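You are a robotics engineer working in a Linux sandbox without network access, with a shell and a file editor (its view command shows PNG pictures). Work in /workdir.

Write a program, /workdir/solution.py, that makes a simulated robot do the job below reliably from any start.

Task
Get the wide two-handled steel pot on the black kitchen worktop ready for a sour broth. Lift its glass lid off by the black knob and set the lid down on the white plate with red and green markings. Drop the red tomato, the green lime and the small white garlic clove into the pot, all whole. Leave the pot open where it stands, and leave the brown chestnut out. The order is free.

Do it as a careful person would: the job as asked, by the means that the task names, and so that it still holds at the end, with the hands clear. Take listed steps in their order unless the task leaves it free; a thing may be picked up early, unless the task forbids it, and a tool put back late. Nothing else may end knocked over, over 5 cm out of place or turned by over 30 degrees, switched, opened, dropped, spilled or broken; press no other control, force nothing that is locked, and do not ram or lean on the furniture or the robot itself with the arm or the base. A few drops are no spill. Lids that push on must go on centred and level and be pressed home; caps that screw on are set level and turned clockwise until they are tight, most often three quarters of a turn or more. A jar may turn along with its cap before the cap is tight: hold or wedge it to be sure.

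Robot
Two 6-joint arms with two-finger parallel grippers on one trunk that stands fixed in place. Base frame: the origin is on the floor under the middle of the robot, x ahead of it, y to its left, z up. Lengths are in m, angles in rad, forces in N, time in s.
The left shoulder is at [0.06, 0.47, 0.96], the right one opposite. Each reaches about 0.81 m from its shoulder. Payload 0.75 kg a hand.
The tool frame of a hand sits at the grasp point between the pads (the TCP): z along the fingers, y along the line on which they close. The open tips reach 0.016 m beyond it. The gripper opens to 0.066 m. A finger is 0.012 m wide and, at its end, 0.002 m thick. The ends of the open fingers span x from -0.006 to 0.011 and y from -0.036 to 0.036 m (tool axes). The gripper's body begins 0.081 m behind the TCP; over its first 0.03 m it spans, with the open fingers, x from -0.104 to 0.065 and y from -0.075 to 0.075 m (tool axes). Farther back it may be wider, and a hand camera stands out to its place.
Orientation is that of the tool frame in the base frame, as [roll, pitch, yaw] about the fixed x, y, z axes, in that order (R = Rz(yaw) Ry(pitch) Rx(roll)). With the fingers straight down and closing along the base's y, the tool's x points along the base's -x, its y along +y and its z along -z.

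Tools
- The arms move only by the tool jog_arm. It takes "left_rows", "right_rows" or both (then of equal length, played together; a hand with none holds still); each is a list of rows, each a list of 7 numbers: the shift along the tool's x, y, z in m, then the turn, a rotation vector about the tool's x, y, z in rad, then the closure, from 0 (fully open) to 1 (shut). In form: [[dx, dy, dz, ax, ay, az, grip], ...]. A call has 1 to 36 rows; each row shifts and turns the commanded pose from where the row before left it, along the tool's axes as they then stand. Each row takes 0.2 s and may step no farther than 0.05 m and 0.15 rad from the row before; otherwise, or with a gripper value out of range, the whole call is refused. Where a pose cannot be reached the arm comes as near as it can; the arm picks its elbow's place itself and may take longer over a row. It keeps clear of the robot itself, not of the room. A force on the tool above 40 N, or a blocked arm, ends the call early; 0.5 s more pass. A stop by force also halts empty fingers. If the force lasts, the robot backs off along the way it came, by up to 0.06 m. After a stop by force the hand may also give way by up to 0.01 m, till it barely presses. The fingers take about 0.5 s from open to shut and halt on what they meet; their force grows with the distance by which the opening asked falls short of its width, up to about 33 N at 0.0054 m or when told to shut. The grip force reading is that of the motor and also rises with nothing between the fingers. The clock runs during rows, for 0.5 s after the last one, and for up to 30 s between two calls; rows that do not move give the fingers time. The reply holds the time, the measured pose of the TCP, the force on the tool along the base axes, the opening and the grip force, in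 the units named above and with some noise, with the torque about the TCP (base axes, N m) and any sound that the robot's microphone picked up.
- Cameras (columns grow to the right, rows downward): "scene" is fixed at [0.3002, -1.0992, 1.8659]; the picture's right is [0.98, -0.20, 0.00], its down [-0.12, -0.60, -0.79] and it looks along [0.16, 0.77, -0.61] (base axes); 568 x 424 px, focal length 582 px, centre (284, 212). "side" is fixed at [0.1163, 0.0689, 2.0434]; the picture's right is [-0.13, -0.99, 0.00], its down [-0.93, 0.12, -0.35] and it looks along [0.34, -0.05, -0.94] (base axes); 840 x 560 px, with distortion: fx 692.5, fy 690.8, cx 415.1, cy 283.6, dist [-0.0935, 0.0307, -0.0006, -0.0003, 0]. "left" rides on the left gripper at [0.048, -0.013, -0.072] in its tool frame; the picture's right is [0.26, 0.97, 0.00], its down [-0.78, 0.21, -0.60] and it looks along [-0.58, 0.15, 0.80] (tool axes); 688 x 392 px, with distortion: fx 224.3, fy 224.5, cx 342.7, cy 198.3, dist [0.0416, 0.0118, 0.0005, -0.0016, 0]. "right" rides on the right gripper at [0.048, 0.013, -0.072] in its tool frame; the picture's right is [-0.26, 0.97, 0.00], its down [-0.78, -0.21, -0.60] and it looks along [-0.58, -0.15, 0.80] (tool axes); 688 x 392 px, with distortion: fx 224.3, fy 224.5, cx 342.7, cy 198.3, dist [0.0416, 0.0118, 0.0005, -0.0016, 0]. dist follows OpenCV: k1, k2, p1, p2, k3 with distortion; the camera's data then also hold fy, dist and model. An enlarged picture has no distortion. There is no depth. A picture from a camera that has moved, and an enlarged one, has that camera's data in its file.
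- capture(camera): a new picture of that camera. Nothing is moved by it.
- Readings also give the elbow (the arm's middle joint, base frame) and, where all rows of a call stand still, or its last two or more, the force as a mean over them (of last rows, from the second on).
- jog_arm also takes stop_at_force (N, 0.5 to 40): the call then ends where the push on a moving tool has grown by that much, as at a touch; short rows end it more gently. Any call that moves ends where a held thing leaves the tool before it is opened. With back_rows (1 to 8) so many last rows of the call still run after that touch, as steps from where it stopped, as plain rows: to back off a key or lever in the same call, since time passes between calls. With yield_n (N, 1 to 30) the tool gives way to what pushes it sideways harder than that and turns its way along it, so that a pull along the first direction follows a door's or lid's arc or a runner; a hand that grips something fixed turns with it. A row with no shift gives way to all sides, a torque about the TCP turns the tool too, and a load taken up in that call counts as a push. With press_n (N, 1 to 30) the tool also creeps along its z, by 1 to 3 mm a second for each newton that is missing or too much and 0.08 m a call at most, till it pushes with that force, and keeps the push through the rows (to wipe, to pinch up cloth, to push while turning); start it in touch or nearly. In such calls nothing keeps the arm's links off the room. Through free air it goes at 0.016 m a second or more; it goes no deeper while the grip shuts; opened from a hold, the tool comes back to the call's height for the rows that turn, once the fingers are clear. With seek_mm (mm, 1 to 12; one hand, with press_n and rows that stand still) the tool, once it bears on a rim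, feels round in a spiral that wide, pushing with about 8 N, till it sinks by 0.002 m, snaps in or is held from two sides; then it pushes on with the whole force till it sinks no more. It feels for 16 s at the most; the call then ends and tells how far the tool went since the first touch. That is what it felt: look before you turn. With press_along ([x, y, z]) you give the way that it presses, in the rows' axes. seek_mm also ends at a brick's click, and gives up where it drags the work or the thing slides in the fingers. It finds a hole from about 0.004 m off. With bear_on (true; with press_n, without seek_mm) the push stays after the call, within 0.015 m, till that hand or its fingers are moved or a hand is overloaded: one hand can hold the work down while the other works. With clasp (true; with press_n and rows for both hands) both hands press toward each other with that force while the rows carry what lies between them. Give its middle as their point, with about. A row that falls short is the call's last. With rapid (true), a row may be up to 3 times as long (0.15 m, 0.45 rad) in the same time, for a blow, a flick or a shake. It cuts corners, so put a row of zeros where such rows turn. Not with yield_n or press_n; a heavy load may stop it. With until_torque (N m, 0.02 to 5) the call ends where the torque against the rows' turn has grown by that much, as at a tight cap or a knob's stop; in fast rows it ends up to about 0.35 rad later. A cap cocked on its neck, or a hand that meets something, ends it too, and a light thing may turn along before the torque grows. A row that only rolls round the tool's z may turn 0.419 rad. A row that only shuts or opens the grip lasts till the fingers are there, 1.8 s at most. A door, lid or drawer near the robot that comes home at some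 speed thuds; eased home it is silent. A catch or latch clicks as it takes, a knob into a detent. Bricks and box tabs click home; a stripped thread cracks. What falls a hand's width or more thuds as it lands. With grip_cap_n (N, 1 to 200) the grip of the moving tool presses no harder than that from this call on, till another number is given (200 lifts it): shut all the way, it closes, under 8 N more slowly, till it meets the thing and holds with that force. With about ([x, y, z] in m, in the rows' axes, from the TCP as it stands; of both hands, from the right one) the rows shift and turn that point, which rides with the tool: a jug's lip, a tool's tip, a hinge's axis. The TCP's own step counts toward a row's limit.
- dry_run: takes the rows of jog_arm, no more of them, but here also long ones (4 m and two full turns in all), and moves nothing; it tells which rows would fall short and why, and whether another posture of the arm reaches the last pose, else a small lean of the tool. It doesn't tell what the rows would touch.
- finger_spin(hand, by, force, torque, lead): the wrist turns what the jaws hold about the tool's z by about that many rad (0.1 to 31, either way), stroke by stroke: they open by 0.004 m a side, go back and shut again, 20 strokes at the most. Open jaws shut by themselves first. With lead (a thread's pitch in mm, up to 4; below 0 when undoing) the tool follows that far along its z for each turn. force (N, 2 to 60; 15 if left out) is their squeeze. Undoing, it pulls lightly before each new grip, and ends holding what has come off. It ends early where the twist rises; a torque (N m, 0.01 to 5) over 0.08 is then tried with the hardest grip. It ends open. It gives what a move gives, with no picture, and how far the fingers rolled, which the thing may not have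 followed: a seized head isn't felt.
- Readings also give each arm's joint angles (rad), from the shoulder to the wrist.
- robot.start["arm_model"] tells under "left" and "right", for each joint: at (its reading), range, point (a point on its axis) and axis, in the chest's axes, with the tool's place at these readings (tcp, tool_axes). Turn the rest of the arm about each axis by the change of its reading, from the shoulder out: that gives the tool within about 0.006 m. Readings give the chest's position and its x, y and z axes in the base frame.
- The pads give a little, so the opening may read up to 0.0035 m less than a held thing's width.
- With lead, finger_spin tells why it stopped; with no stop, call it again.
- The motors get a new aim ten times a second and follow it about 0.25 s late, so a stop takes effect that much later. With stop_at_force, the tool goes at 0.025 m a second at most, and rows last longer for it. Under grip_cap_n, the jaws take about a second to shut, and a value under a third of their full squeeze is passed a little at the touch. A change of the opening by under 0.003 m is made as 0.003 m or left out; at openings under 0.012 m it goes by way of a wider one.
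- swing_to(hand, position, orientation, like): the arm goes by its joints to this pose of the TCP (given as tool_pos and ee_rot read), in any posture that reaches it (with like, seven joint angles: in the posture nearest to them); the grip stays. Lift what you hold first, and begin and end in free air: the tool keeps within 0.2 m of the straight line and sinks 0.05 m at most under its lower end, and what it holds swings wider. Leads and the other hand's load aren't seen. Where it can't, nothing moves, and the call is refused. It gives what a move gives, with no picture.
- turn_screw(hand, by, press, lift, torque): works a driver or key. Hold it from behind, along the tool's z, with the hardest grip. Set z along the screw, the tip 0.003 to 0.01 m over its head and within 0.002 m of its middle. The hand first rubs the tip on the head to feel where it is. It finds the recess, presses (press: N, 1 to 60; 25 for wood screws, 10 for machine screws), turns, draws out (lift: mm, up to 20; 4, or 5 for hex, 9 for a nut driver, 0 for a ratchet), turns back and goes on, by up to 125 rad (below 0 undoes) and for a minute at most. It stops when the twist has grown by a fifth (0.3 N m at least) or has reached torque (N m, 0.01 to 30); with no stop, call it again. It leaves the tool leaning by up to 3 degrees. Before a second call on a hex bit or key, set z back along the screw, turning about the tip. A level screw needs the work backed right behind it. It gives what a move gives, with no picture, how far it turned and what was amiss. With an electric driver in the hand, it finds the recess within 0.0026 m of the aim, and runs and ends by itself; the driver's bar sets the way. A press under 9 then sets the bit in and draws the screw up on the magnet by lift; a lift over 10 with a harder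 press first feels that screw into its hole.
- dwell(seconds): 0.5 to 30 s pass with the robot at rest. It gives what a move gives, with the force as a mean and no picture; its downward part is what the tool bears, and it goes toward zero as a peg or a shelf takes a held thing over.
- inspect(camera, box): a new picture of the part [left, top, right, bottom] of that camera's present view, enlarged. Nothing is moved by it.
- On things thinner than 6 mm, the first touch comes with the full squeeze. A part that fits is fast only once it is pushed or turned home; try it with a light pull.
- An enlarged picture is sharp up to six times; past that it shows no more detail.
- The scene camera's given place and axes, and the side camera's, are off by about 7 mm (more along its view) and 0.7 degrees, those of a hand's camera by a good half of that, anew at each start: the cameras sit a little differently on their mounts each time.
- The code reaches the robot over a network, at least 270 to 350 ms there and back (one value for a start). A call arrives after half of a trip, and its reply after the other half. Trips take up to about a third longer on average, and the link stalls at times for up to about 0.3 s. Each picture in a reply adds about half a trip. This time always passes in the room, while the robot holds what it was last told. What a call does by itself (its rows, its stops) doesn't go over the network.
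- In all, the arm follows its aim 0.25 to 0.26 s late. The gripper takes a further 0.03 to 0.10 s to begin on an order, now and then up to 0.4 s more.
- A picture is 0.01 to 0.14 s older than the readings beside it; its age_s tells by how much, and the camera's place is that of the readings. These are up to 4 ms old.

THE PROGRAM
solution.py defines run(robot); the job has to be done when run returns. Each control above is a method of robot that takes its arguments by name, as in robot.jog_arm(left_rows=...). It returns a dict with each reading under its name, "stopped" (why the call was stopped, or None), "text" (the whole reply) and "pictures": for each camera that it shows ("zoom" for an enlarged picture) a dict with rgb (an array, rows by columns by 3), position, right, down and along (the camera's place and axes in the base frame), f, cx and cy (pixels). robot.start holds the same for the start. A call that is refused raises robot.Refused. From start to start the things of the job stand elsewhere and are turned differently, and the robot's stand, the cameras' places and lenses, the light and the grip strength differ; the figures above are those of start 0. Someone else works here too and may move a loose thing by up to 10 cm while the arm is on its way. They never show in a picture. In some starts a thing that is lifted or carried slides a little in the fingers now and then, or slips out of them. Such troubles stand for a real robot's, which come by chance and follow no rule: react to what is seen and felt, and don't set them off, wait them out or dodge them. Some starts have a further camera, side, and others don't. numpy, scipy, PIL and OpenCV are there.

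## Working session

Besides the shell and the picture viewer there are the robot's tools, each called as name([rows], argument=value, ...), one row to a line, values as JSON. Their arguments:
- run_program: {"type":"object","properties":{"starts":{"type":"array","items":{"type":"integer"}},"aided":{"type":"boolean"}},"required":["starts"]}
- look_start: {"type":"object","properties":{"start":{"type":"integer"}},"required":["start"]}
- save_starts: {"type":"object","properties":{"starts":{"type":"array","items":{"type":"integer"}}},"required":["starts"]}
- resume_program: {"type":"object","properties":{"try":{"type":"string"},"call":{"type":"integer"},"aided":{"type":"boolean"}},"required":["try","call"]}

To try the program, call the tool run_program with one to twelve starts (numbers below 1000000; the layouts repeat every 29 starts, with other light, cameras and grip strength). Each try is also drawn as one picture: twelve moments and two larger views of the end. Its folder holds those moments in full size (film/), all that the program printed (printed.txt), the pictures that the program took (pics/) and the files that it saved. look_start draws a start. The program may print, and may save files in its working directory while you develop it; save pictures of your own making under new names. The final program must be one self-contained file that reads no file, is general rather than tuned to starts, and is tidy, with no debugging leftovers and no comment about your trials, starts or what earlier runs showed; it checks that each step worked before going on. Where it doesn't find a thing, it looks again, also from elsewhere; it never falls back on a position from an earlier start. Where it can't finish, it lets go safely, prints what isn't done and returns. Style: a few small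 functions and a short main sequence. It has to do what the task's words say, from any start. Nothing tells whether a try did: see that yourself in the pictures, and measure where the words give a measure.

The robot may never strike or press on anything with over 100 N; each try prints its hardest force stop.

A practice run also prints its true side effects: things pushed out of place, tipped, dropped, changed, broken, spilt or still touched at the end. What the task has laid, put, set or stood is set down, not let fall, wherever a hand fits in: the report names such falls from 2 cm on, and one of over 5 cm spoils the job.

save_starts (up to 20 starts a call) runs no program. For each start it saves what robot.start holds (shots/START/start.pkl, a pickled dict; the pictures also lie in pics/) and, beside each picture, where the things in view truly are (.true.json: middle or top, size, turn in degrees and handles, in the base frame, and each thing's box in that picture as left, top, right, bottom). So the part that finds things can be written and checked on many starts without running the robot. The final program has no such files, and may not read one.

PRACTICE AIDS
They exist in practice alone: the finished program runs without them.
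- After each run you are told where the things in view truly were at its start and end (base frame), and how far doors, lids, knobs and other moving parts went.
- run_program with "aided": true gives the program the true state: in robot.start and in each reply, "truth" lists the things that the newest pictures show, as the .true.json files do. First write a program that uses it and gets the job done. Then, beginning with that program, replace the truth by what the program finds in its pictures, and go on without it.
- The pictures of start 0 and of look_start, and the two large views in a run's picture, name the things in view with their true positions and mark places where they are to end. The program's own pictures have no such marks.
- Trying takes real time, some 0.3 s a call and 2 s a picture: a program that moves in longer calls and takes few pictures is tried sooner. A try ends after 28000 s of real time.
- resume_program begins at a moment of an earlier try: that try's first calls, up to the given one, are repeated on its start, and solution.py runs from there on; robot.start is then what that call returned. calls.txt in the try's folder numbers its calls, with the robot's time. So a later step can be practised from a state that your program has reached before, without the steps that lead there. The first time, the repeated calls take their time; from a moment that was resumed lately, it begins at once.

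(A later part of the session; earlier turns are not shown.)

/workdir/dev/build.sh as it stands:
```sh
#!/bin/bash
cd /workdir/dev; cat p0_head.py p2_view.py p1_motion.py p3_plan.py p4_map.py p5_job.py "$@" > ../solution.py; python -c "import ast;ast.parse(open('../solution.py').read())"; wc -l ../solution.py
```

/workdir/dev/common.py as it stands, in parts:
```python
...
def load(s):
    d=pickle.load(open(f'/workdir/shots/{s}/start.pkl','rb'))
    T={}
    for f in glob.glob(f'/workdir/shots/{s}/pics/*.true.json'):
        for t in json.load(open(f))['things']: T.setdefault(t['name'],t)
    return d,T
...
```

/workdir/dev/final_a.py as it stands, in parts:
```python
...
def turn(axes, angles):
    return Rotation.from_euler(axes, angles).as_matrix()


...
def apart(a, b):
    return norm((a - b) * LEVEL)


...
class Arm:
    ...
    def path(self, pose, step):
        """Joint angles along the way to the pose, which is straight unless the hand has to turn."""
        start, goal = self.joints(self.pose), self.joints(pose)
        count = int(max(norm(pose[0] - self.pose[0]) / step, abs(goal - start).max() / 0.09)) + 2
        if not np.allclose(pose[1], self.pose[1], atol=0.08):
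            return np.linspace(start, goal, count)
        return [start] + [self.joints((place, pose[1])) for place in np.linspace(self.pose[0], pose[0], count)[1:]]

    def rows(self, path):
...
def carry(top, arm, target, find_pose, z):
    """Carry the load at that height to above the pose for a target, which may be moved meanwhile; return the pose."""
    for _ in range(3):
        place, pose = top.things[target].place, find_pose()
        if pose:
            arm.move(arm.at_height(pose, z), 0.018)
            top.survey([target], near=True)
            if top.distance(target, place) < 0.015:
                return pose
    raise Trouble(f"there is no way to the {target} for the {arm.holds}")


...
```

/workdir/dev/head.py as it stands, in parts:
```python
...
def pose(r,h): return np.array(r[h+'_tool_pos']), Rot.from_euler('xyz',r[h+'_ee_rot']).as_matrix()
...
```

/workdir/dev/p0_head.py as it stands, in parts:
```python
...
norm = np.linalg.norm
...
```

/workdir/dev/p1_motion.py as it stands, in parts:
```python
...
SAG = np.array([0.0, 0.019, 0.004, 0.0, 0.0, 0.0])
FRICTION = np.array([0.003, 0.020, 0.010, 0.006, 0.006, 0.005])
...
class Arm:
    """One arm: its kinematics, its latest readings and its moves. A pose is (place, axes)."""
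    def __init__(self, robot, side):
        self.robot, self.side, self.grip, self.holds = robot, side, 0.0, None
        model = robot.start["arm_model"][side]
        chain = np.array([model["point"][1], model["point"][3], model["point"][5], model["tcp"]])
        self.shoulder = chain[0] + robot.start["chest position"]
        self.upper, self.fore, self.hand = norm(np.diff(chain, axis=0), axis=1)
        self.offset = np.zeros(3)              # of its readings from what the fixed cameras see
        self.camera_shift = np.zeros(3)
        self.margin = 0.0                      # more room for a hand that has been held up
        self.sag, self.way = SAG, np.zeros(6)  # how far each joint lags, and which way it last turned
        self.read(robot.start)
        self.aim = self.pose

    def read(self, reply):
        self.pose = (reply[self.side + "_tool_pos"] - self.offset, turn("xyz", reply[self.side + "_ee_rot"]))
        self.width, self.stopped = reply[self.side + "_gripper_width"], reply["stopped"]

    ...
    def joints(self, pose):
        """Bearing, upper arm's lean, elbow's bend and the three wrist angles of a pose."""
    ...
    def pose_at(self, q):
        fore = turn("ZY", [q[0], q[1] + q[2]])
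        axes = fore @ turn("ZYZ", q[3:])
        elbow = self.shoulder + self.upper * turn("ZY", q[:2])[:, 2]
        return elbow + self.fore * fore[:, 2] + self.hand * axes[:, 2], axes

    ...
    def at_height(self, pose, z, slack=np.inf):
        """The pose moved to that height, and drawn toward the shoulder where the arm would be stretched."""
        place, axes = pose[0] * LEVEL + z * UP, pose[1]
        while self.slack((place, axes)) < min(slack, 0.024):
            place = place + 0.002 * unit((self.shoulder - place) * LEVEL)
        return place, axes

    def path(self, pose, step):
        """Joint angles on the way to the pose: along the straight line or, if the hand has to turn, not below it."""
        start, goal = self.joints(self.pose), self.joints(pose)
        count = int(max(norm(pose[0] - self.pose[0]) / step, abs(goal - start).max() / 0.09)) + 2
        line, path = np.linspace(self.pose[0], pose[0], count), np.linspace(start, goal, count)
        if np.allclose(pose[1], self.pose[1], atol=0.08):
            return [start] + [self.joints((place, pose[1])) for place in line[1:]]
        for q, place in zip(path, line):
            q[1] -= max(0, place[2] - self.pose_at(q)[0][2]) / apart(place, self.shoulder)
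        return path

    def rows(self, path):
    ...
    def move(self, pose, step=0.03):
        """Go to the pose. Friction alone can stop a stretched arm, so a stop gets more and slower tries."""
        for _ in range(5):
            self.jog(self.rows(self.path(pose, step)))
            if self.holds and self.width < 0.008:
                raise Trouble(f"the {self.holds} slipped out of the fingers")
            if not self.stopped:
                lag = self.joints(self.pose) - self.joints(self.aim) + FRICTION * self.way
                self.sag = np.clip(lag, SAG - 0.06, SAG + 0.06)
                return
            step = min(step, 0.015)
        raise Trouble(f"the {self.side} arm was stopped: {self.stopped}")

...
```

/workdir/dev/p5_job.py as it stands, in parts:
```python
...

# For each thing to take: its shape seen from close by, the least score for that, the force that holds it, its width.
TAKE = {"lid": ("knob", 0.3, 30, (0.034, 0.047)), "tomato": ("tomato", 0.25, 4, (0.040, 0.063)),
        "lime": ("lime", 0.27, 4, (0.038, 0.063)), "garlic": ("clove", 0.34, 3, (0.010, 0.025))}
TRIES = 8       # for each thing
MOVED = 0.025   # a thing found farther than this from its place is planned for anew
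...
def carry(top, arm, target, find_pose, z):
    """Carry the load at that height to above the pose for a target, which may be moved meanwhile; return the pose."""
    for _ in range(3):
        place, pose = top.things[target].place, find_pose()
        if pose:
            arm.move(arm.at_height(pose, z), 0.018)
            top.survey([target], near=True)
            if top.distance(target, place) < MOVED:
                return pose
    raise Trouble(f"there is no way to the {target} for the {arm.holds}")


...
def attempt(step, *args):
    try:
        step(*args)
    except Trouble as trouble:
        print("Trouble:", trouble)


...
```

```bash
cd /workdir/dev; cat > exp_lift.py <<'E'

def run(robot):
    import pickle
    start = dict(robot.start); start['arm_model'] = pickle.load(open('/workdir/runs/031_start10023/log.pkl', 'rb'))[0]['arm_model'] if 'arm_model' not in start else start['arm_model']
    class R:
        Refused = robot.Refused
        def jog_arm(s, **k):
            e = robot.jog_arm(**k); truth = {t['name']: np.array(t['centre']) for t in e['truth']}
            print(len(k['right_rows']), 'rows', np.round(e['right_tool_pos'], 3), 'q', np.array(e['right_joint angles'])[[1, 3, 5]].round(2), 'F', np.round(e['right_contact_force']), 'lid', truth.get('steel pot lid'), 'pot', truth.get('steel pot'), (e['stopped'] or '')[11:17])
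            return e
    R.start = start
    arm = Arm(R(), 'right'); arm.grip, arm.holds = 1.0, 'lid'
    grasp = arm.pose; arm.sag = np.array([1, 39, -33, 6, 20, -18]) / 1000; arm.way = np.array([0, 1, -1, 0, 1, 0])
    arm.aim = arm.pose_at(arm.joints(grasp) - arm.sag + FRICTION * arm.way)
    arm.sag = SAG + [0, LOAD, 0, 0, 0, 0]
    attempt(arm.settle, arm.at_height(grasp, grasp[0][2] + RISE), STEP_, 0.008)
E
python3 - <<'E'
import pickle
m=pickle.load(open('/workdir/runs/031_start10023/log.pkl','rb'))[0]['arm_model']
import numpy as np
s=open('/workdir/dev/exp_lift.py').read()
m={k:{a:np.array(b).tolist() for a,b in v.items() if a in('point','tcp')} for k,v in m.items() if k in('left','right')}
s=s.replace("pickle.load(open('/workdir/runs/031_start10023/log.pkl', 'rb'))[0]['arm_model']",repr(m))
open('/workdir/dev/exp_lift.py','w').write(s)
E
echo "LOAD, RISE, STEP_ = 0.022, 0.045, 0.003" > v.py; ./build.sh exp_lift.py v.py
```

```text
772 ../solution.py
```

resume_program(try="runs/031_start10023", call=29, aided=true)

```text
start 10023: the program ran to its end; ended at 88 s after 5 calls; force stops 5, the hardest at 40 N; side effects: steel pot lid is still touched; picture: runs/040_start10023/film.png
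truly, at the start (base frame, m): steel pot lid middle [0.602, 0.041, 1.028], turned 96.0 degrees; breakfast plate middle [0.619, -0.28, 0.931], turned -154.0 degrees; tomato middle [0.525, 0.217, 0.944], turned 145.0 degrees; steel pot middle [0.602, 0.041, 0.962], turned -174.0 degrees; lime middle [0.62, 0.271, 0.943], turned 157.0 degrees; garlic clove middle [0.608, 0.372, 0.931], turned -28.0 degrees; dishwasher start button middle [0.509, 0.177, 0.806], slid to -0.0 (shut 0.0, open 0.002)
truly, at the end (base frame, m): steel pot lid middle [0.591, 0.03, 1.032], turned 96.0 degrees; breakfast plate middle [0.619, -0.28, 0.931], turned -154.0 degrees; tomato middle [0.525, 0.217, 0.944], turned 145.0 degrees; steel pot middle [0.599, 0.037, 0.962], turned -174.0 degrees; lime middle [0.62, 0.271, 0.943], turned 157.0 degrees; garlic clove middle [0.608, 0.372, 0.931], turned -28.0 degrees; chestnut middle [0.698, 0.247, 0.929], turned -90.0 degrees; dishwasher start button middle [0.509, 0.177, 0.806], slid to -0.0 (shut 0.0, open 0.002); kitchen top drawer middle [0.722, -0.12, 0.764], slid to 0.0 (shut 0.0, open 0.41); kettle switch middle [0.819, 0.39, 0.958], turned to 0.0 degrees (shut 0.0, open 14.0)
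truly, parts that move: dishwasher start button slides from 0 (shut) to 2 (open) mm: -0 at the start, -0 to -0 on the way, -0 at the end; kitchen top drawer slides from 0 (shut) to 410 (open) mm: 0 at the start, 0 to 0 on the way, 0 at the end; kettle switch turns from 0 (shut) to 14 (open) degrees: 0 at the start, 0 to 0 on the way, 0 at the end
21 rows [0.593 0.05  1.068] q [0.92 0.44 0.7 ] F [-24. -26. -11.] lid [0.597 0.037 1.039] pot [0.602 0.041 0.962] row 5 
16 rows [0.592 0.048 1.065] q [0.88 0.52 0.65] F [-24. -29. -12.] lid [0.595 0.035 1.036] pot [0.6   0.038 0.962] row 4 
17 rows [0.59  0.047 1.061] q [0.86 0.58 0.61] F [-25. -28. -11.] lid [0.593 0.033 1.033] pot [0.599 0.037 0.962] row 3 
17 rows [0.589 0.045 1.064] q [0.84 0.6  0.61] F [-25. -28. -11.] lid [0.592 0.031 1.035] pot [0.599 0.037 0.962] row 3 
16 rows [0.587 0.044 1.06 ] q [0.83 0.64 0.59] F [-14. -17.  -6.] lid [0.591 0.03  1.032] pot [0.599 0.037 0.962] row 3 
Trouble: the right arm was stopped: stopped in row 3 (right hand): the force on the tool passed its limit at 40 N (the readings are from after the stop); the commanded pose is now the measured one
```

```bash
cd /workdir/dev; python3 - <<'E'
def sub(f,a,b):
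    s=open(f).read(); assert s.count(a)==1,(f,a,s.count(a)); open(f,'w').write(s.replace(a,b))
sub('p1_motion.py','''        count = int(max(norm(pose[0] - self.pose[0]) / step, abs(goal - start).max() / 0.09)) + 2
        line, path = np.linspace(self.pose[0], pose[0], count), np.linspace(start, goal, count)
        if np.allclose(pose[1], self.pose[1], atol=0.08):
''','''        straight = np.allclose(pose[1], self.pose[1], atol=0.08)
        count = int(max(norm(pose[0] - self.pose[0]) / step, abs(goal - start).max() / (0.3 if straight else 0.09))) + 2
        line, path = np.linspace(self.pose[0], pose[0], count), np.linspace(start, goal, count)
        if straight:
''')
E
echo "LOAD, RISE, STEP_ = 0.022, 0.045, 0.035" > v.py; ./build.sh exp_lift.py v.py
```

```text
773 ../solution.py
```

resume_program(try="runs/031_start10023", call=29, aided=true)

```text
start 10023: the program ran to its end; ended at 87 s after 5 calls; force stops 3, the hardest at 40 N; side effects: steel pot lid is still touched; picture: runs/041_start10023/film.png
truly, at the start (base frame, m): steel pot lid middle [0.602, 0.041, 1.028], turned 96.0 degrees; breakfast plate middle [0.619, -0.28, 0.931], turned -154.0 degrees; tomato middle [0.525, 0.217, 0.944], turned 145.0 degrees; steel pot middle [0.602, 0.041, 0.962], turned -174.0 degrees; lime middle [0.62, 0.271, 0.943], turned 157.0 degrees; garlic clove middle [0.608, 0.372, 0.931], turned -28.0 degrees; dishwasher start button middle [0.509, 0.177, 0.806], slid to -0.0 (shut 0.0, open 0.002)
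truly, at the end (base frame, m): steel pot lid middle [0.573, 0.014, 1.071], turned 96.0 degrees; breakfast plate middle [0.619, -0.28, 0.931], turned -154.0 degrees; tomato middle [0.525, 0.217, 0.944], turned 145.0 degrees; steel pot middle [0.587, 0.025, 0.962], turned -174.0 degrees; lime middle [0.62, 0.271, 0.943], turned 157.0 degrees; garlic clove middle [0.608, 0.372, 0.931], turned -28.0 degrees; chestnut middle [0.698, 0.247, 0.929], turned -90.0 degrees
truly, parts that move: dishwasher start button slides from 0 (shut) to 2 (open) mm: -0 at the start, -0 to -0 on the way, -0 at the end; kettle switch turns from 0 (shut) to 14 (open) degrees: 0 at the start, 0 to 0 on the way, 0 at the end
3 rows [0.586 0.043 1.067] q [0.83 0.6  0.64] F [3. 3. 0.] lid [0.591 0.031 1.038] pot [0.594 0.033 0.962] row 3 
3 rows [0.582 0.039 1.063] q [0.79 0.69 0.6 ] F [-22. -27. -12.] lid [0.587 0.026 1.034] pot [0.589 0.027 0.962] row 3 
3 rows [0.576 0.034 1.063] q [0.75 0.77 0.56] F [-22. -24.  -8.] lid [0.581 0.022 1.034] pot [0.587 0.026 0.962] row 3 
3 rows [0.572 0.031 1.082] q [0.72 0.76 0.59] F [ -0.  -1. -12.] lid [0.577 0.019 1.053] pot [0.587 0.025 0.962] 
1 rows [0.567 0.026 1.1  ] q [0.67 0.79 0.59] F [27. 30.  8.] lid [0.573 0.014 1.071] pot [0.587 0.025 0.962]
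```

```bash
cd /workdir/dev; cp old3/p*.py .; python3 - <<'E'
def sub(f,a,b):
    s=open(f).read(); assert s.count(a)==1,(f,a,s.count(a)); open(f,'w').write(s.replace(a,b))
sub('p5_job.py','''# For each thing to take: its shape seen from close by, the least score for that, the force that holds it,
# and its width. The foods are held lightly, since a hard squeeze shoots a round thing away when it slips.
''','''# For each thing to take: its shape seen from close by, the least score for that, the force that holds it, its width.
''')
sub('p5_job.py','''place) < 0.015:''','''place) < MOVED:''')
sub('p1_motion.py','''        """Joint angles along the way to the pose, which is straight unless the hand has to turn."""
        start, goal = self.joints(self.pose), self.joints(pose)
        count = int(max(norm(pose[0] - self.pose[0]) / step, abs(goal - start).max() / 0.09)) + 2
        if not np.allclose(pose[1], self.pose[1], atol=0.08):
            return np.linspace(start, goal, count)
        return [start] + [self.joints((place, pose[1])) for place in np.linspace(self.pose[0], pose[0], count)[1:]]
''','''        """Joint angles on the way to the pose: along the straight line or, if the hand has to turn, not below it."""
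        start, goal = self.joints(self.pose), self.joints(pose)
        count = int(max(norm(pose[0] - self.pose[0]) / step, abs(goal - start).max() / 0.09)) + 2
        line, path = np.linspace(self.pose[0], pose[0], count), np.linspace(start, goal, count)
        if np.allclose(pose[1], self.pose[1], atol=0.08):
            return [start] + [self.joints((place, pose[1])) for place in line[1:]]
        for q, place in zip(path, line):
            q[1] -= max(0, place[2] - self.pose_at(q)[0][2]) / apart(place, self.shoulder)
        return path
''')
sub('p1_motion.py','''so a stop gets more and slower tries."""
        for _ in range(5):''','''so a stop gets more and gentler tries."""
        for _ in range(7):''')
E
./build.sh; awk 'length>120' ../solution.py; diff final_a.py ../solution.py; cp ../solution.py final_b.py; md5sum final_b.py; python3 -m pyflakes ../solution.py 2>&1 | head -3
```

```text
753 ../solution.py
265c265
<         """Joint angles along the way to the pose, which is straight unless the hand has to turn."""
---
>         """Joint angles on the way to the pose: along the straight line or, if the hand has to turn, not below it."""
268,270c268,273
<         if not np.allclose(pose[1], self.pose[1], atol=0.08):
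<             return np.linspace(start, goal, count)
<         return [start] + [self.joints((place, pose[1])) for place in np.linspace(self.pose[0], pose[0], count)[1:]]
---
>         line, path = np.linspace(self.pose[0], pose[0], count), np.linspace(start, goal, count)
>         if np.allclose(pose[1], self.pose[1], atol=0.08):
>             return [start] + [self.joints((place, pose[1])) for place in line[1:]]
>         for q, place in zip(path, line):
>             q[1] -= max(0, place[2] - self.pose_at(q)[0][2]) / apart(place, self.shoulder)
>         return path
297,298c300,301
<         """Go to the pose. Friction alone can stop a stretched arm, so a stop gets more and slower tries."""
<         for _ in range(5):
---
>         """Go to the pose. Friction alone can stop a stretched arm, so a stop gets more and gentler tries."""
>         for _ in range(7):
591,592c594
< # For each thing to take: its shape seen from close by, the least score for that, the force that holds it,
< # and its width. The foods are held lightly, since a hard squeeze shoots a round thing away when it slips.
---
> # For each thing to take: its shape seen from close by, the least score for that, the force that holds it, its width.
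649c651
<             if top.distance(target, place) < 0.015:
---
>             if top.distance(target, place) < MOVED:
e49a9061d6ea5bbc62b29004ec1970e2  final_b.py
python3.13: No module named pyflakes
```

run_program(starts=[10029,10030,10031,10032,10033,10034,10035,10036,10037,10038,10039,10040])

```text
start 10029: the program ran to its end; ended at 639 s after 219 calls; force stops 0; side effects: none; picture: runs/042_start10029/film.png
truly, at the start (base frame, m): steel pot lid middle [0.656, -0.126, 1.028], turned 2.0 degrees; breakfast plate middle [0.665, -0.417, 0.931], turned 155.0 degrees; tomato middle [0.673, 0.111, 0.944], turned 34.0 degrees; steel pot middle [0.656, -0.126, 0.962], turned 92.0 degrees; lime middle [0.61, 0.217, 0.943], turned -90.0 degrees; garlic clove middle [0.655, 0.374, 0.931], turned 141.0 degrees
truly, at the end (base frame, m): steel pot lid middle [0.666, -0.424, 0.966], turned 0.0 degrees; breakfast plate middle [0.665, -0.417, 0.931], turned 155.0 degrees; tomato middle [0.603, -0.141, 0.952], turned 163.0 degrees; steel pot middle [0.656, -0.126, 0.962], turned 92.0 degrees; lime middle [0.702, -0.163, 0.945], turned -82.0 degrees; garlic clove middle [0.676, -0.154, 0.934], turned 118.0 degrees; gas hob front left knob middle [0.655, 0.675, 0.94], turned to 0.0 degrees (shut 0.0, open 160.0); dishwasher program dial middle [0.55, 0.309, 0.812], turned to 0.0 degrees (shut 0.0, open 240.0)
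truly, parts that move: gas hob front left knob turns from 0 (shut) to 160 (open) degrees: 0 at the start, 0 to 0 on the way, 0 at the end; dishwasher power button slides from 0 (shut) to 2 (open) mm: -0 at the start, -0 to -0 on the way, -0 at the end; dishwasher program dial turns from 0 (shut) to 240 (open) degrees: 0 at the start, 0 to 0 on the way, 0 at the end; kitchen top drawer slides from 0 (shut) to 410 (open) mm: 0 at the start, 0 to 0 on the way, 0 at the end; kettle switch turns from 0 (shut) to 14 (open) degrees: 0 at the start, 0 to 0 on the way, 0 at the end; gas hob back left knob turns from 0 (shut) to 160 (open) degrees: 0 at the start, 0 to 0 on the way, 0 at the end; gas hob back right knob turns from 0 (shut) to 160 (open) degrees: 0 at the start, 0 to 0 on the way, 0 at the end
Trouble: the garlic is not where it was seen
Trouble: the garlic is not where it was seen

start 10030: the program ran to its end; ended at 257 s after 103 calls; force stops 1, the hardest at 40 N; side effects: none; picture: runs/042_start10030/film.png
truly, at the start (base frame, m): steel pot lid middle [0.594, 0.045, 1.028], turned -172.0 degrees; breakfast plate middle [0.59, -0.245, 0.931], turned -90.0 degrees; tomato middle [0.622, 0.237, 0.944], turned -83.0 degrees; steel pot middle [0.594, 0.045, 0.962], turned -82.0 degrees; lime middle [0.644, 0.323, 0.943], turned 161.0 degrees; garlic clove middle [0.631, 0.391, 0.931], turned 67.0 degrees; dishwasher start button middle [0.509, 0.277, 0.806], slid to -0.0 (shut 0.0, open 0.002)
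truly, at the end (base frame, m): steel pot lid middle [0.59, -0.234, 0.966], turned -170.0 degrees; breakfast plate middle [0.589, -0.245, 0.931], turned -90.0 degrees; tomato middle [0.548, 0.025, 0.951], turned -78.0 degrees; steel pot middle [0.586, 0.037, 0.962], turned -82.0 degrees; lime middle [0.624, 0.087, 0.946], turned 129.0 degrees; garlic clove middle [0.567, -0.022, 0.931], turned 18.0 degrees; dishwasher program dial middle [0.5, 0.559, 0.812], turned to 0.0 degrees (shut 0.0, open 240.0); dishwasher power button middle [0.509, 0.622, 0.806], slid to -0.0 (shut 0.0, open 0.002); dishwasher start button middle [0.509, 0.277, 0.806], slid to -0.0 (shut 0.0, open 0.002)
truly, parts that move: dishwasher start button slides from 0 (shut) to 2 (open) mm: -0 at the start, -0 to -0 on the way, -0 at the end; dishwasher program dial turns from 0 (shut) to 240 (open) degrees: 0 at the start, 0 to 0 on the way, 0 at the end; dishwasher power button slides from 0 (shut) to 2 (open) mm: -0 at the start, -0 to -0 on the way, -0 at the end; kitchen top drawer slides from 0 (shut) to 410 (open) mm: 0 at the start, 0 to 0 on the way, 0 at the end; kettle switch turns from 0 (shut) to 14 (open) degrees: 0 at the start, 0 to 0 on the way, 0 at the end

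start 10031: the program ran to its end; ended at 468 s after 168 calls; force stops 0; side effects: none; picture: runs/042_start10031/film.png
truly, at the start (base frame, m): steel pot lid middle [0.693, -0.149, 1.028], turned -90.0 degrees; breakfast plate middle [0.642, -0.43, 0.931], turned 137.0 degrees; tomato middle [0.636, 0.022, 0.944], turned -177.0 degrees; steel pot middle [0.693, -0.149, 0.962], turned 0.0 degrees; lime middle [0.634, 0.136, 0.943], turned 153.0 degrees; garlic clove middle [0.654, 0.423, 0.931], turned 114.0 degrees
truly, at the end (base frame, m): steel pot lid middle [0.641, -0.432, 0.966], turned -90.0 degrees; breakfast plate middle [0.642, -0.43, 0.931], turned 137.0 degrees; tomato middle [0.667, -0.164, 0.948], turned -175.0 degrees; steel pot middle [0.693, -0.149, 0.962], turned 0.0 degrees; lime middle [0.693, -0.111, 0.947], turned -126.0 degrees; garlic clove middle [0.724, -0.181, 0.931], turned 129.0 degrees; gas hob front left knob middle [0.655, 0.675, 0.94], turned to 0.0 degrees (shut 0.0, open 160.0); dishwasher program dial middle [0.55, 0.309, 0.812], turned to 0.0 degrees (shut 0.0, open 240.0)
truly, parts that move: gas hob front left knob turns from 0 (shut) to 160 (open) degrees: 0 at the start, 0 to 0 on the way, 0 at the end; dishwasher power button slides from 0 (shut) to 2 (open) mm: -0 at the start, -0 to -0 on the way, -0 at the end; dishwasher program dial turns from 0 (shut) to 240 (open) degrees: 0 at the start, 0 to 0 on the way, 0 at the end; kitchen top drawer slides from 0 (shut) to 410 (open) mm: 0 at the start, 0 to 0 on the way, 0 at the end; kettle switch turns from 0 (shut) to 14 (open) degrees: 0 at the start, 0 to 0 on the way, 0 at the end; gas hob back left knob turns from 0 (shut) to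 160 (open) degrees: 0 at the start, 0 to 0 on the way, 0 at the end; oven temperature dial turns from 0 (shut) to 260 (open) degrees: 0 at the start, 0 to 0 on the way, 0 at the end; gas hob back right knob turns from 0 (shut) to 160 (open) degrees: 0 at the start, 0 to 0 on the way, 0 at the end

start 10032: the program ran to its end; ended at 255 s after 101 calls; force stops 0; side effects: none; picture: runs/042_start10032/film.png
truly, at the start (base frame, m): steel pot lid middle [0.585, -0.057, 1.028], turned -90.0 degrees; breakfast plate middle [0.59, -0.267, 0.931], turned -90.0 degrees; tomato middle [0.516, 0.148, 0.944], turned -169.0 degrees; steel pot middle [0.585, -0.057, 0.962], turned 0.0 degrees; lime middle [0.61, 0.315, 0.943], turned -86.0 degrees; garlic clove middle [0.592, 0.39, 0.931], turned 108.0 degrees
truly, at the end (base frame, m): steel pot lid middle [0.597, -0.279, 0.966], turned -93.0 degrees; breakfast plate middle [0.59, -0.268, 0.931], turned -89.0 degrees; tomato middle [0.583, -0.037, 0.948], turned -174.0 degrees; steel pot middle [0.585, -0.057, 0.962], turned 0.0 degrees; lime middle [0.534, -0.07, 0.947], turned -25.0 degrees; garlic clove middle [0.546, -0.032, 0.935], turned 73.0 degrees
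truly, parts that move: dishwasher start button slides from 0 (shut) to 2 (open) mm: -0 at the start, -0 to -0 on the way, -0 at the end; kitchen top drawer slides from 0 (shut) to 410 (open) mm: 0 at the start, 0 to 0 on the way, 0 at the end; kettle switch turns from 0 (shut) to 14 (open) degrees: 0 at the start, 0 to 0 on the way, 0 at the end

start 10033: the program ran to its end; ended at 292 s after 112 calls; force stops 1, the hardest at 40 N; side effects: none; picture: runs/042_start10033/film.png
truly, at the start (base frame, m): steel pot lid middle [0.647, -0.043, 1.028], turned -90.0 degrees; breakfast plate middle [0.571, -0.278, 0.931], turned 89.0 degrees; tomato middle [0.569, 0.13, 0.944], turned 165.0 degrees; steel pot middle [0.647, -0.043, 0.962], turned 0.0 degrees; lime middle [0.531, 0.233, 0.943], turned 93.0 degrees; garlic clove middle [0.596, 0.388, 0.931], turned -88.0 degrees; dishwasher start button middle [0.509, 0.127, 0.806], slid to -0.0 (shut 0.0, open 0.002)
truly, at the end (base frame, m): steel pot lid middle [0.571, -0.279, 0.966], turned -89.0 degrees; breakfast plate middle [0.571, -0.278, 0.931], turned 90.0 degrees; tomato middle [0.596, -0.006, 0.952], turned -156.0 degrees; steel pot middle [0.647, -0.043, 0.962], turned 0.0 degrees; lime middle [0.68, 0.005, 0.946], turned 138.0 degrees; garlic clove middle [0.582, -0.042, 0.931], turned -136.0 degrees; dishwasher program dial middle [0.5, 0.409, 0.812], turned to 0.0 degrees (shut 0.0, open 240.0); gas hob front left knob middle [0.605, 0.775, 0.94], turned to 0.0 degrees (shut 0.0, open 160.0)
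truly, parts that move: dishwasher start button slides from 0 (shut) to 2 (open) mm: -0 at the start, -0 to -0 on the way, -0 at the end; dishwasher program dial turns from 0 (shut) to 240 (open) degrees: 0 at the start, 0 to 0 on the way, 0 at the end; gas hob front left knob turns from 0 (shut) to 160 (open) degrees: 0 at the start, 0 to 0 on the way, 0 at the end; kitchen top drawer slides from 0 (shut) to 410 (open) mm: 0 at the start, 0 to 0 on the way, 0 at the end; kettle switch turns from 0 (shut) to 14 (open) degrees: 0 at the start, 0 to 0 on the way, 0 at the end; gas hob back left knob turns from 0 (shut) to 160 (open) degrees: 0 at the start, 0 to 0 on the way, 0 at the end
Trouble: the lid is not where it was seen

start 10034: the program ran to its end; ended at 253 s after 102 calls; force stops 0; side effects: none; picture: runs/042_start10034/film.png
truly, at the start (base frame, m): steel pot lid middle [0.585, -0.148, 1.028], turned -90.0 degrees; breakfast plate middle [0.59, -0.358, 0.931], turned -90.0 degrees; tomato middle [0.622, 0.056, 0.944], turned -145.0 degrees; steel pot middle [0.585, -0.148, 0.962], turned 0.0 degrees; lime middle [0.52, 0.159, 0.943], turned -116.0 degrees; garlic clove middle [0.497, 0.397, 0.931], turned -63.0 degrees
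truly, at the end (base frame, m): steel pot lid middle [0.594, -0.365, 0.966], turned -91.0 degrees; breakfast plate middle [0.59, -0.359, 0.931], turned -89.0 degrees; tomato middle [0.57, -0.118, 0.948], turned -179.0 degrees; steel pot middle [0.585, -0.148, 0.962], turned 0.0 degrees; lime middle [0.527, -0.173, 0.947], turned 98.0 degrees; garlic clove middle [0.597, -0.083, 0.931], turned -95.0 degrees; dishwasher program dial middle [0.5, 0.459, 0.812], turned to 0.0 degrees (shut 0.0, open 240.0); dishwasher power button middle [0.509, 0.522, 0.806], slid to -0.0 (shut 0.0, open 0.002)
truly, parts that move: dishwasher program dial turns from 0 (shut) to 240 (open) degrees: 0 at the start, 0 to 0 on the way, 0 at the end; kitchen top drawer slides from 0 (shut) to 410 (open) mm: 0 at the start, 0 to 0 on the way, 0 at the end; kettle switch turns from 0 (shut) to 14 (open) degrees: 0 at the start, 0 to 0 on the way, 0 at the end; dishwasher power button slides from 0 (shut) to 2 (open) mm: -0 at the start, -0 to -0 on the way, -0 at the end; gas hob front left knob turns from 0 (shut) to 160 (open) degrees: 0 at the start, 0 to 0 on the way, 0 at the end

start 10035: the program ran to its end; ended at 332 s after 124 calls; force stops 2, the hardest at 40 N; side effects: none; picture: runs/042_start10035/film.png
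truly, at the start (base frame, m): steel pot lid middle [0.6, -0.126, 1.028], turned 93.0 degrees; breakfast plate middle [0.59, -0.376, 0.931], turned -90.0 degrees; tomato middle [0.588, 0.054, 0.944], turned -62.0 degrees; steel pot middle [0.6, -0.126, 0.962], turned -177.0 degrees; lime middle [0.651, 0.253, 0.943], turned -152.0 degrees; garlic clove middle [0.702, 0.34, 0.931], turned 7.0 degrees
truly, at the end (base frame, m): steel pot lid middle [0.594, -0.388, 0.966], turned 91.0 degrees; breakfast plate middle [0.59, -0.376, 0.931], turned -90.0 degrees; tomato middle [0.651, -0.138, 0.952], turned -166.0 degrees; steel pot middle [0.6, -0.126, 0.962], turned -177.0 degrees; lime middle [0.587, -0.083, 0.947], turned 154.0 degrees; garlic clove middle [0.538, -0.11, 0.931], turned 85.0 degrees; dishwasher program dial middle [0.5, 0.459, 0.812], turned to 0.0 degrees (shut 0.0, open 240.0)
truly, parts that move: dishwasher program dial turns from 0 (shut) to 240 (open) degrees: 0 at the start, 0 to 0 on the way, 0 at the end; kitchen top drawer slides from 0 (shut) to 410 (open) mm: 0 at the start, 0 to 0 on the way, 0 at the end; kettle switch turns from 0 (shut) to 14 (open) degrees: 0 at the start, 0 to 0 on the way, 0 at the end
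Trouble: the lid is not where it was seen
Trouble: the tomato is not where it was seen

start 10036: the program ran to its end; ended at 301 s after 115 calls; force stops 0; side effects: none; picture: runs/042_start10036/film.png
truly, at the start (base frame, m): steel pot lid middle [0.585, -0.092, 1.028], turned -90.0 degrees; breakfast plate middle [0.59, -0.302, 0.931], turned -90.0 degrees; tomato middle [0.632, 0.062, 0.944], turned 3.0 degrees; steel pot middle [0.585, -0.092, 0.962], turned 0.0 degrees; lime middle [0.543, 0.266, 0.943], turned -151.0 degrees; garlic clove middle [0.547, 0.339, 0.931], turned -90.0 degrees
truly, at the end (base frame, m): steel pot lid middle [0.59, -0.3, 0.966], turned -89.0 degrees; breakfast plate middle [0.59, -0.302, 0.931], turned -90.0 degrees; tomato middle [0.528, -0.059, 0.952], turned 45.0 degrees; steel pot middle [0.585, -0.092, 0.962], turned 0.0 degrees; lime middle [0.579, -0.079, 0.947], turned 149.0 degrees; garlic clove middle [0.575, -0.138, 0.934], turned -109.0 degrees; dishwasher program dial middle [0.5, 0.509, 0.812], turned to 0.0 degrees (shut 0.0, open 240.0)
truly, parts that move: dishwasher program dial turns from 0 (shut) to 240 (open) degrees: 0 at the start, 0 to 0 on the way, 0 at the end; kitchen top drawer slides from 0 (shut) to 410 (open) mm: 0 at the start, 0 to 0 on the way, 0 at the end; kettle switch turns from 0 (shut) to 14 (open) degrees: 0 at the start, 0 to 0 on the way, 0 at the end; dishwasher power button slides from 0 (shut) to 2 (open) mm: -0 at the start, -0 to -0 on the way, -0 at the end; kitchen middle drawer slides from 0 (shut) to 410 (open) mm: 0 at the start, 0 to 0 on the way, 0 at the end
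Trouble: the tomato is not where it was seen

start 10037: the program ran to its end; ended at 479 s after 174 calls; force stops 0; side effects: none; picture: runs/042_start10037/film.png
truly, at the start (base frame, m): steel pot lid middle [0.585, -0.184, 1.028], turned -90.0 degrees; breakfast plate middle [0.626, -0.432, 0.931], turned 153.0 degrees; tomato middle [0.578, 0.032, 0.944], turned 2.0 degrees; steel pot middle [0.585, -0.184, 0.962], turned 0.0 degrees; lime middle [0.56, 0.166, 0.943], turned -90.0 degrees; garlic clove middle [0.582, 0.428, 0.931], turned 67.0 degrees; gas hob front left knob middle [0.605, 0.625, 0.94], turned to 0.0 degrees (shut 0.0, open 160.0)
truly, at the end (base frame, m): steel pot lid middle [0.629, -0.429, 0.966], turned -89.0 degrees; breakfast plate middle [0.626, -0.432, 0.931], turned 153.0 degrees; tomato middle [0.574, -0.178, 0.951], turned -8.0 degrees; steel pot middle [0.585, -0.184, 0.962], turned 0.0 degrees; lime middle [0.642, -0.19, 0.946], turned -119.0 degrees; garlic clove middle [0.619, -0.119, 0.931], turned -46.0 degrees; gas hob front left knob middle [0.605, 0.625, 0.94], turned to 0.0 degrees (shut 0.0, open 160.0); gas hob back left knob middle [0.725, 0.625, 0.94], turned to 0.0 degrees (shut 0.0, open 160.0)
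truly, parts that move: gas hob front left knob turns from 0 (shut) to 160 (open) degrees: 0 at the start, 0 to 0 on the way, 0 at the end; dishwasher power button slides from 0 (shut) to 2 (open) mm: -0 at the start, -0 to -0 on the way, -0 at the end; oven temperature dial turns from 0 (shut) to 260 (open) degrees: 0 at the start, 0 to 0 on the way, 0 at the end; gas hob back left knob turns from 0 (shut) to 160 (open) degrees: 0 at the start, 0 to 0 on the way, 0 at the end; kitchen top drawer slides from 0 (shut) to 410 (open) mm: 0 at the start, 0 to 0 on the way, 0 at the end; kettle switch turns from 0 (shut) to 14 (open) degrees: 0 at the start, 0 to 0 on the way, 0 at the end; gas hob back right knob turns from 0 (shut) to 160 (open) degrees: 0 at the start, 0 to 0 on the way, 0 at the end; dishwasher program dial turns from 0 (shut) to 240 (open) degrees: 0 at the start, 0 to 0 on the way, 0 at the end
Trouble: the lid is not where it was seen
Trouble: the lime is not where it was seen
Trouble: the garlic is not where it was seen

start 10038: the program ran to its end; ended at 385 s after 145 calls; force stops 0; side effects: none; picture: runs/042_start10038/film.png
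truly, at the start (base frame, m): steel pot lid middle [0.664, -0.172, 1.028], turned -84.0 degrees; breakfast plate middle [0.599, -0.418, 0.931], turned -100.0 degrees; tomato middle [0.529, -0.001, 0.944], turned -134.0 degrees; steel pot middle [0.664, -0.172, 0.962], turned 6.0 degrees; lime middle [0.64, 0.159, 0.943], turned -96.0 degrees; garlic clove middle [0.679, 0.363, 0.931], turned 55.0 degrees; dishwasher power button middle [0.509, 0.422, 0.806], slid to -0.0 (shut 0.0, open 0.002); dishwasher program dial middle [0.5, 0.359, 0.812], turned to 0.0 degrees (shut 0.0, open 240.0)
truly, at the end (base frame, m): steel pot lid middle [0.596, -0.43, 0.966], turned -86.0 degrees; breakfast plate middle [0.6, -0.419, 0.931], turned -101.0 degrees; tomato middle [0.645, -0.212, 0.951], turned -134.0 degrees; steel pot middle [0.664, -0.172, 0.962], turned 6.0 degrees; lime middle [0.61, -0.141, 0.946], turned -159.0 degrees; garlic clove middle [0.692, -0.168, 0.935], turned 4.0 degrees; dishwasher program dial middle [0.5, 0.359, 0.812], turned to 0.0 degrees (shut 0.0, open 240.0); gas hob front left knob middle [0.605, 0.725, 0.94], turned to 0.0 degrees (shut 0.0, open 160.0)
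truly, parts that move: dishwasher power button slides from 0 (shut) to 2 (open) mm: -0 at the start, -0 to -0 on the way, -0 at the end; dishwasher program dial turns from 0 (shut) to 240 (open) degrees: 0 at the start, 0 to 0 on the way, 0 at the end; gas hob front left knob turns from 0 (shut) to 160 (open) degrees: 0 at the start, 0 to 0 on the way, 0 at the end; kitchen top drawer slides from 0 (shut) to 410 (open) mm: 0 at the start, 0 to 0 on the way, 0 at the end; dishwasher start button slides from 0 (shut) to 2 (open) mm: -0 at the start, -0 to -0 on the way, -0 at the end; kettle switch turns from 0 (shut) to 14 (open) degrees: 0 at the start, 0 to 0 on the way, 0 at the end; gas hob back left knob turns from 0 (shut) to 160 (open) degrees: 0 at the start, 0 to 0 on the way, 0 at the end; gas hob back right knob turns from 0 (shut) to 160 (open) degrees: 0 at the start, 0 to 0 on the way, 0 at the end

start 10039: the program ran to its end; ended at 293 s after 113 calls; force stops 0; side effects: none; picture: runs/042_start10039/film.png
truly, at the start (base frame, m): steel pot lid middle [0.613, -0.092, 1.028], turned 81.0 degrees; breakfast plate middle [0.59, -0.345, 0.931], turned -90.0 degrees; tomato middle [0.546, 0.13, 0.944], turned 3.0 degrees; steel pot middle [0.613, -0.092, 0.962], turned 171.0 degrees; lime middle [0.642, 0.113, 0.943], turned 106.0 degrees; garlic clove middle [0.577, 0.244, 0.931], turned -109.0 degrees
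truly, at the end (base frame, m): steel pot lid middle [0.591, -0.348, 0.966], turned 81.0 degrees; breakfast plate middle [0.59, -0.345, 0.931], turned -90.0 degrees; tomato middle [0.649, -0.137, 0.948], turned 86.0 degrees; steel pot middle [0.613, -0.092, 0.962], turned 171.0 degrees; lime middle [0.549, -0.098, 0.946], turned 82.0 degrees; garlic clove middle [0.599, -0.039, 0.931], turned -159.0 degrees; dishwasher program dial middle [0.5, 0.459, 0.812], turned to 0.0 degrees (shut 0.0, open 240.0)
truly, parts that move: dishwasher program dial turns from 0 (shut) to 240 (open) degrees: 0 at the start, 0 to 0 on the way, 0 at the end; kitchen top drawer slides from 0 (shut) to 410 (open) mm: 0 at the start, 0 to 0 on the way, 0 at the end; kettle switch turns from 0 (shut) to 14 (open) degrees: 0 at the start, 0 to 0 on the way, 0 at the end
Trouble: the tomato is not where it was seen

start 10040: the program ran to its end; ended at 352 s after 134 calls; force stops 0; side effects: none; picture: runs/042_start10040/film.png
truly, at the start (base frame, m): steel pot lid middle [0.585, -0.148, 1.028], turned -90.0 degrees; breakfast plate middle [0.59, -0.358, 0.931], turned -90.0 degrees; tomato middle [0.581, 0.057, 0.944], turned -101.0 degrees; steel pot middle [0.585, -0.148, 0.962], turned 0.0 degrees; lime middle [0.535, 0.209, 0.943], turned 147.0 degrees; garlic clove middle [0.498, 0.347, 0.931], turned -134.0 degrees; dishwasher program dial middle [0.5, 0.459, 0.812], turned to 0.0 degrees (shut 0.0, open 240.0); dishwasher power button middle [0.509, 0.522, 0.806], slid to -0.0 (shut 0.0, open 0.002)
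truly, at the end (base frame, m): steel pot lid middle [0.59, -0.356, 0.966], turned -91.0 degrees; breakfast plate middle [0.59, -0.358, 0.931], turned -90.0 degrees; tomato middle [0.578, -0.157, 0.948], turned -74.0 degrees; steel pot middle [0.585, -0.148, 0.962], turned 0.0 degrees; lime middle [0.611, -0.091, 0.946], turned 115.0 degrees; garlic clove middle [0.575, -0.12, 0.934], turned -131.0 degrees; dishwasher program dial middle [0.5, 0.459, 0.812], turned to 0.0 degrees (shut 0.0, open 240.0)
truly, parts that move: dishwasher program dial turns from 0 (shut) to 240 (open) degrees: 0 at the start, 0 to 0 on the way, 0 at the end; dishwasher power button slides from 0 (shut) to 2 (open) mm: -0 at the start, -0 to -0 on the way, -0 at the end; kitchen top drawer slides from 0 (shut) to 410 (open) mm: 0 at the start, 0 to 0 on the way, 0 at the end; kettle switch turns from 0 (shut) to 14 (open) degrees: 0 at the start, 0 to 0 on the way, 0 at the end; dishwasher start button slides from 0 (shut) to 2 (open) mm: -0 at the start, -0 to -0 on the way, -0 at the end
Trouble: the tomato is not where it was seen
```

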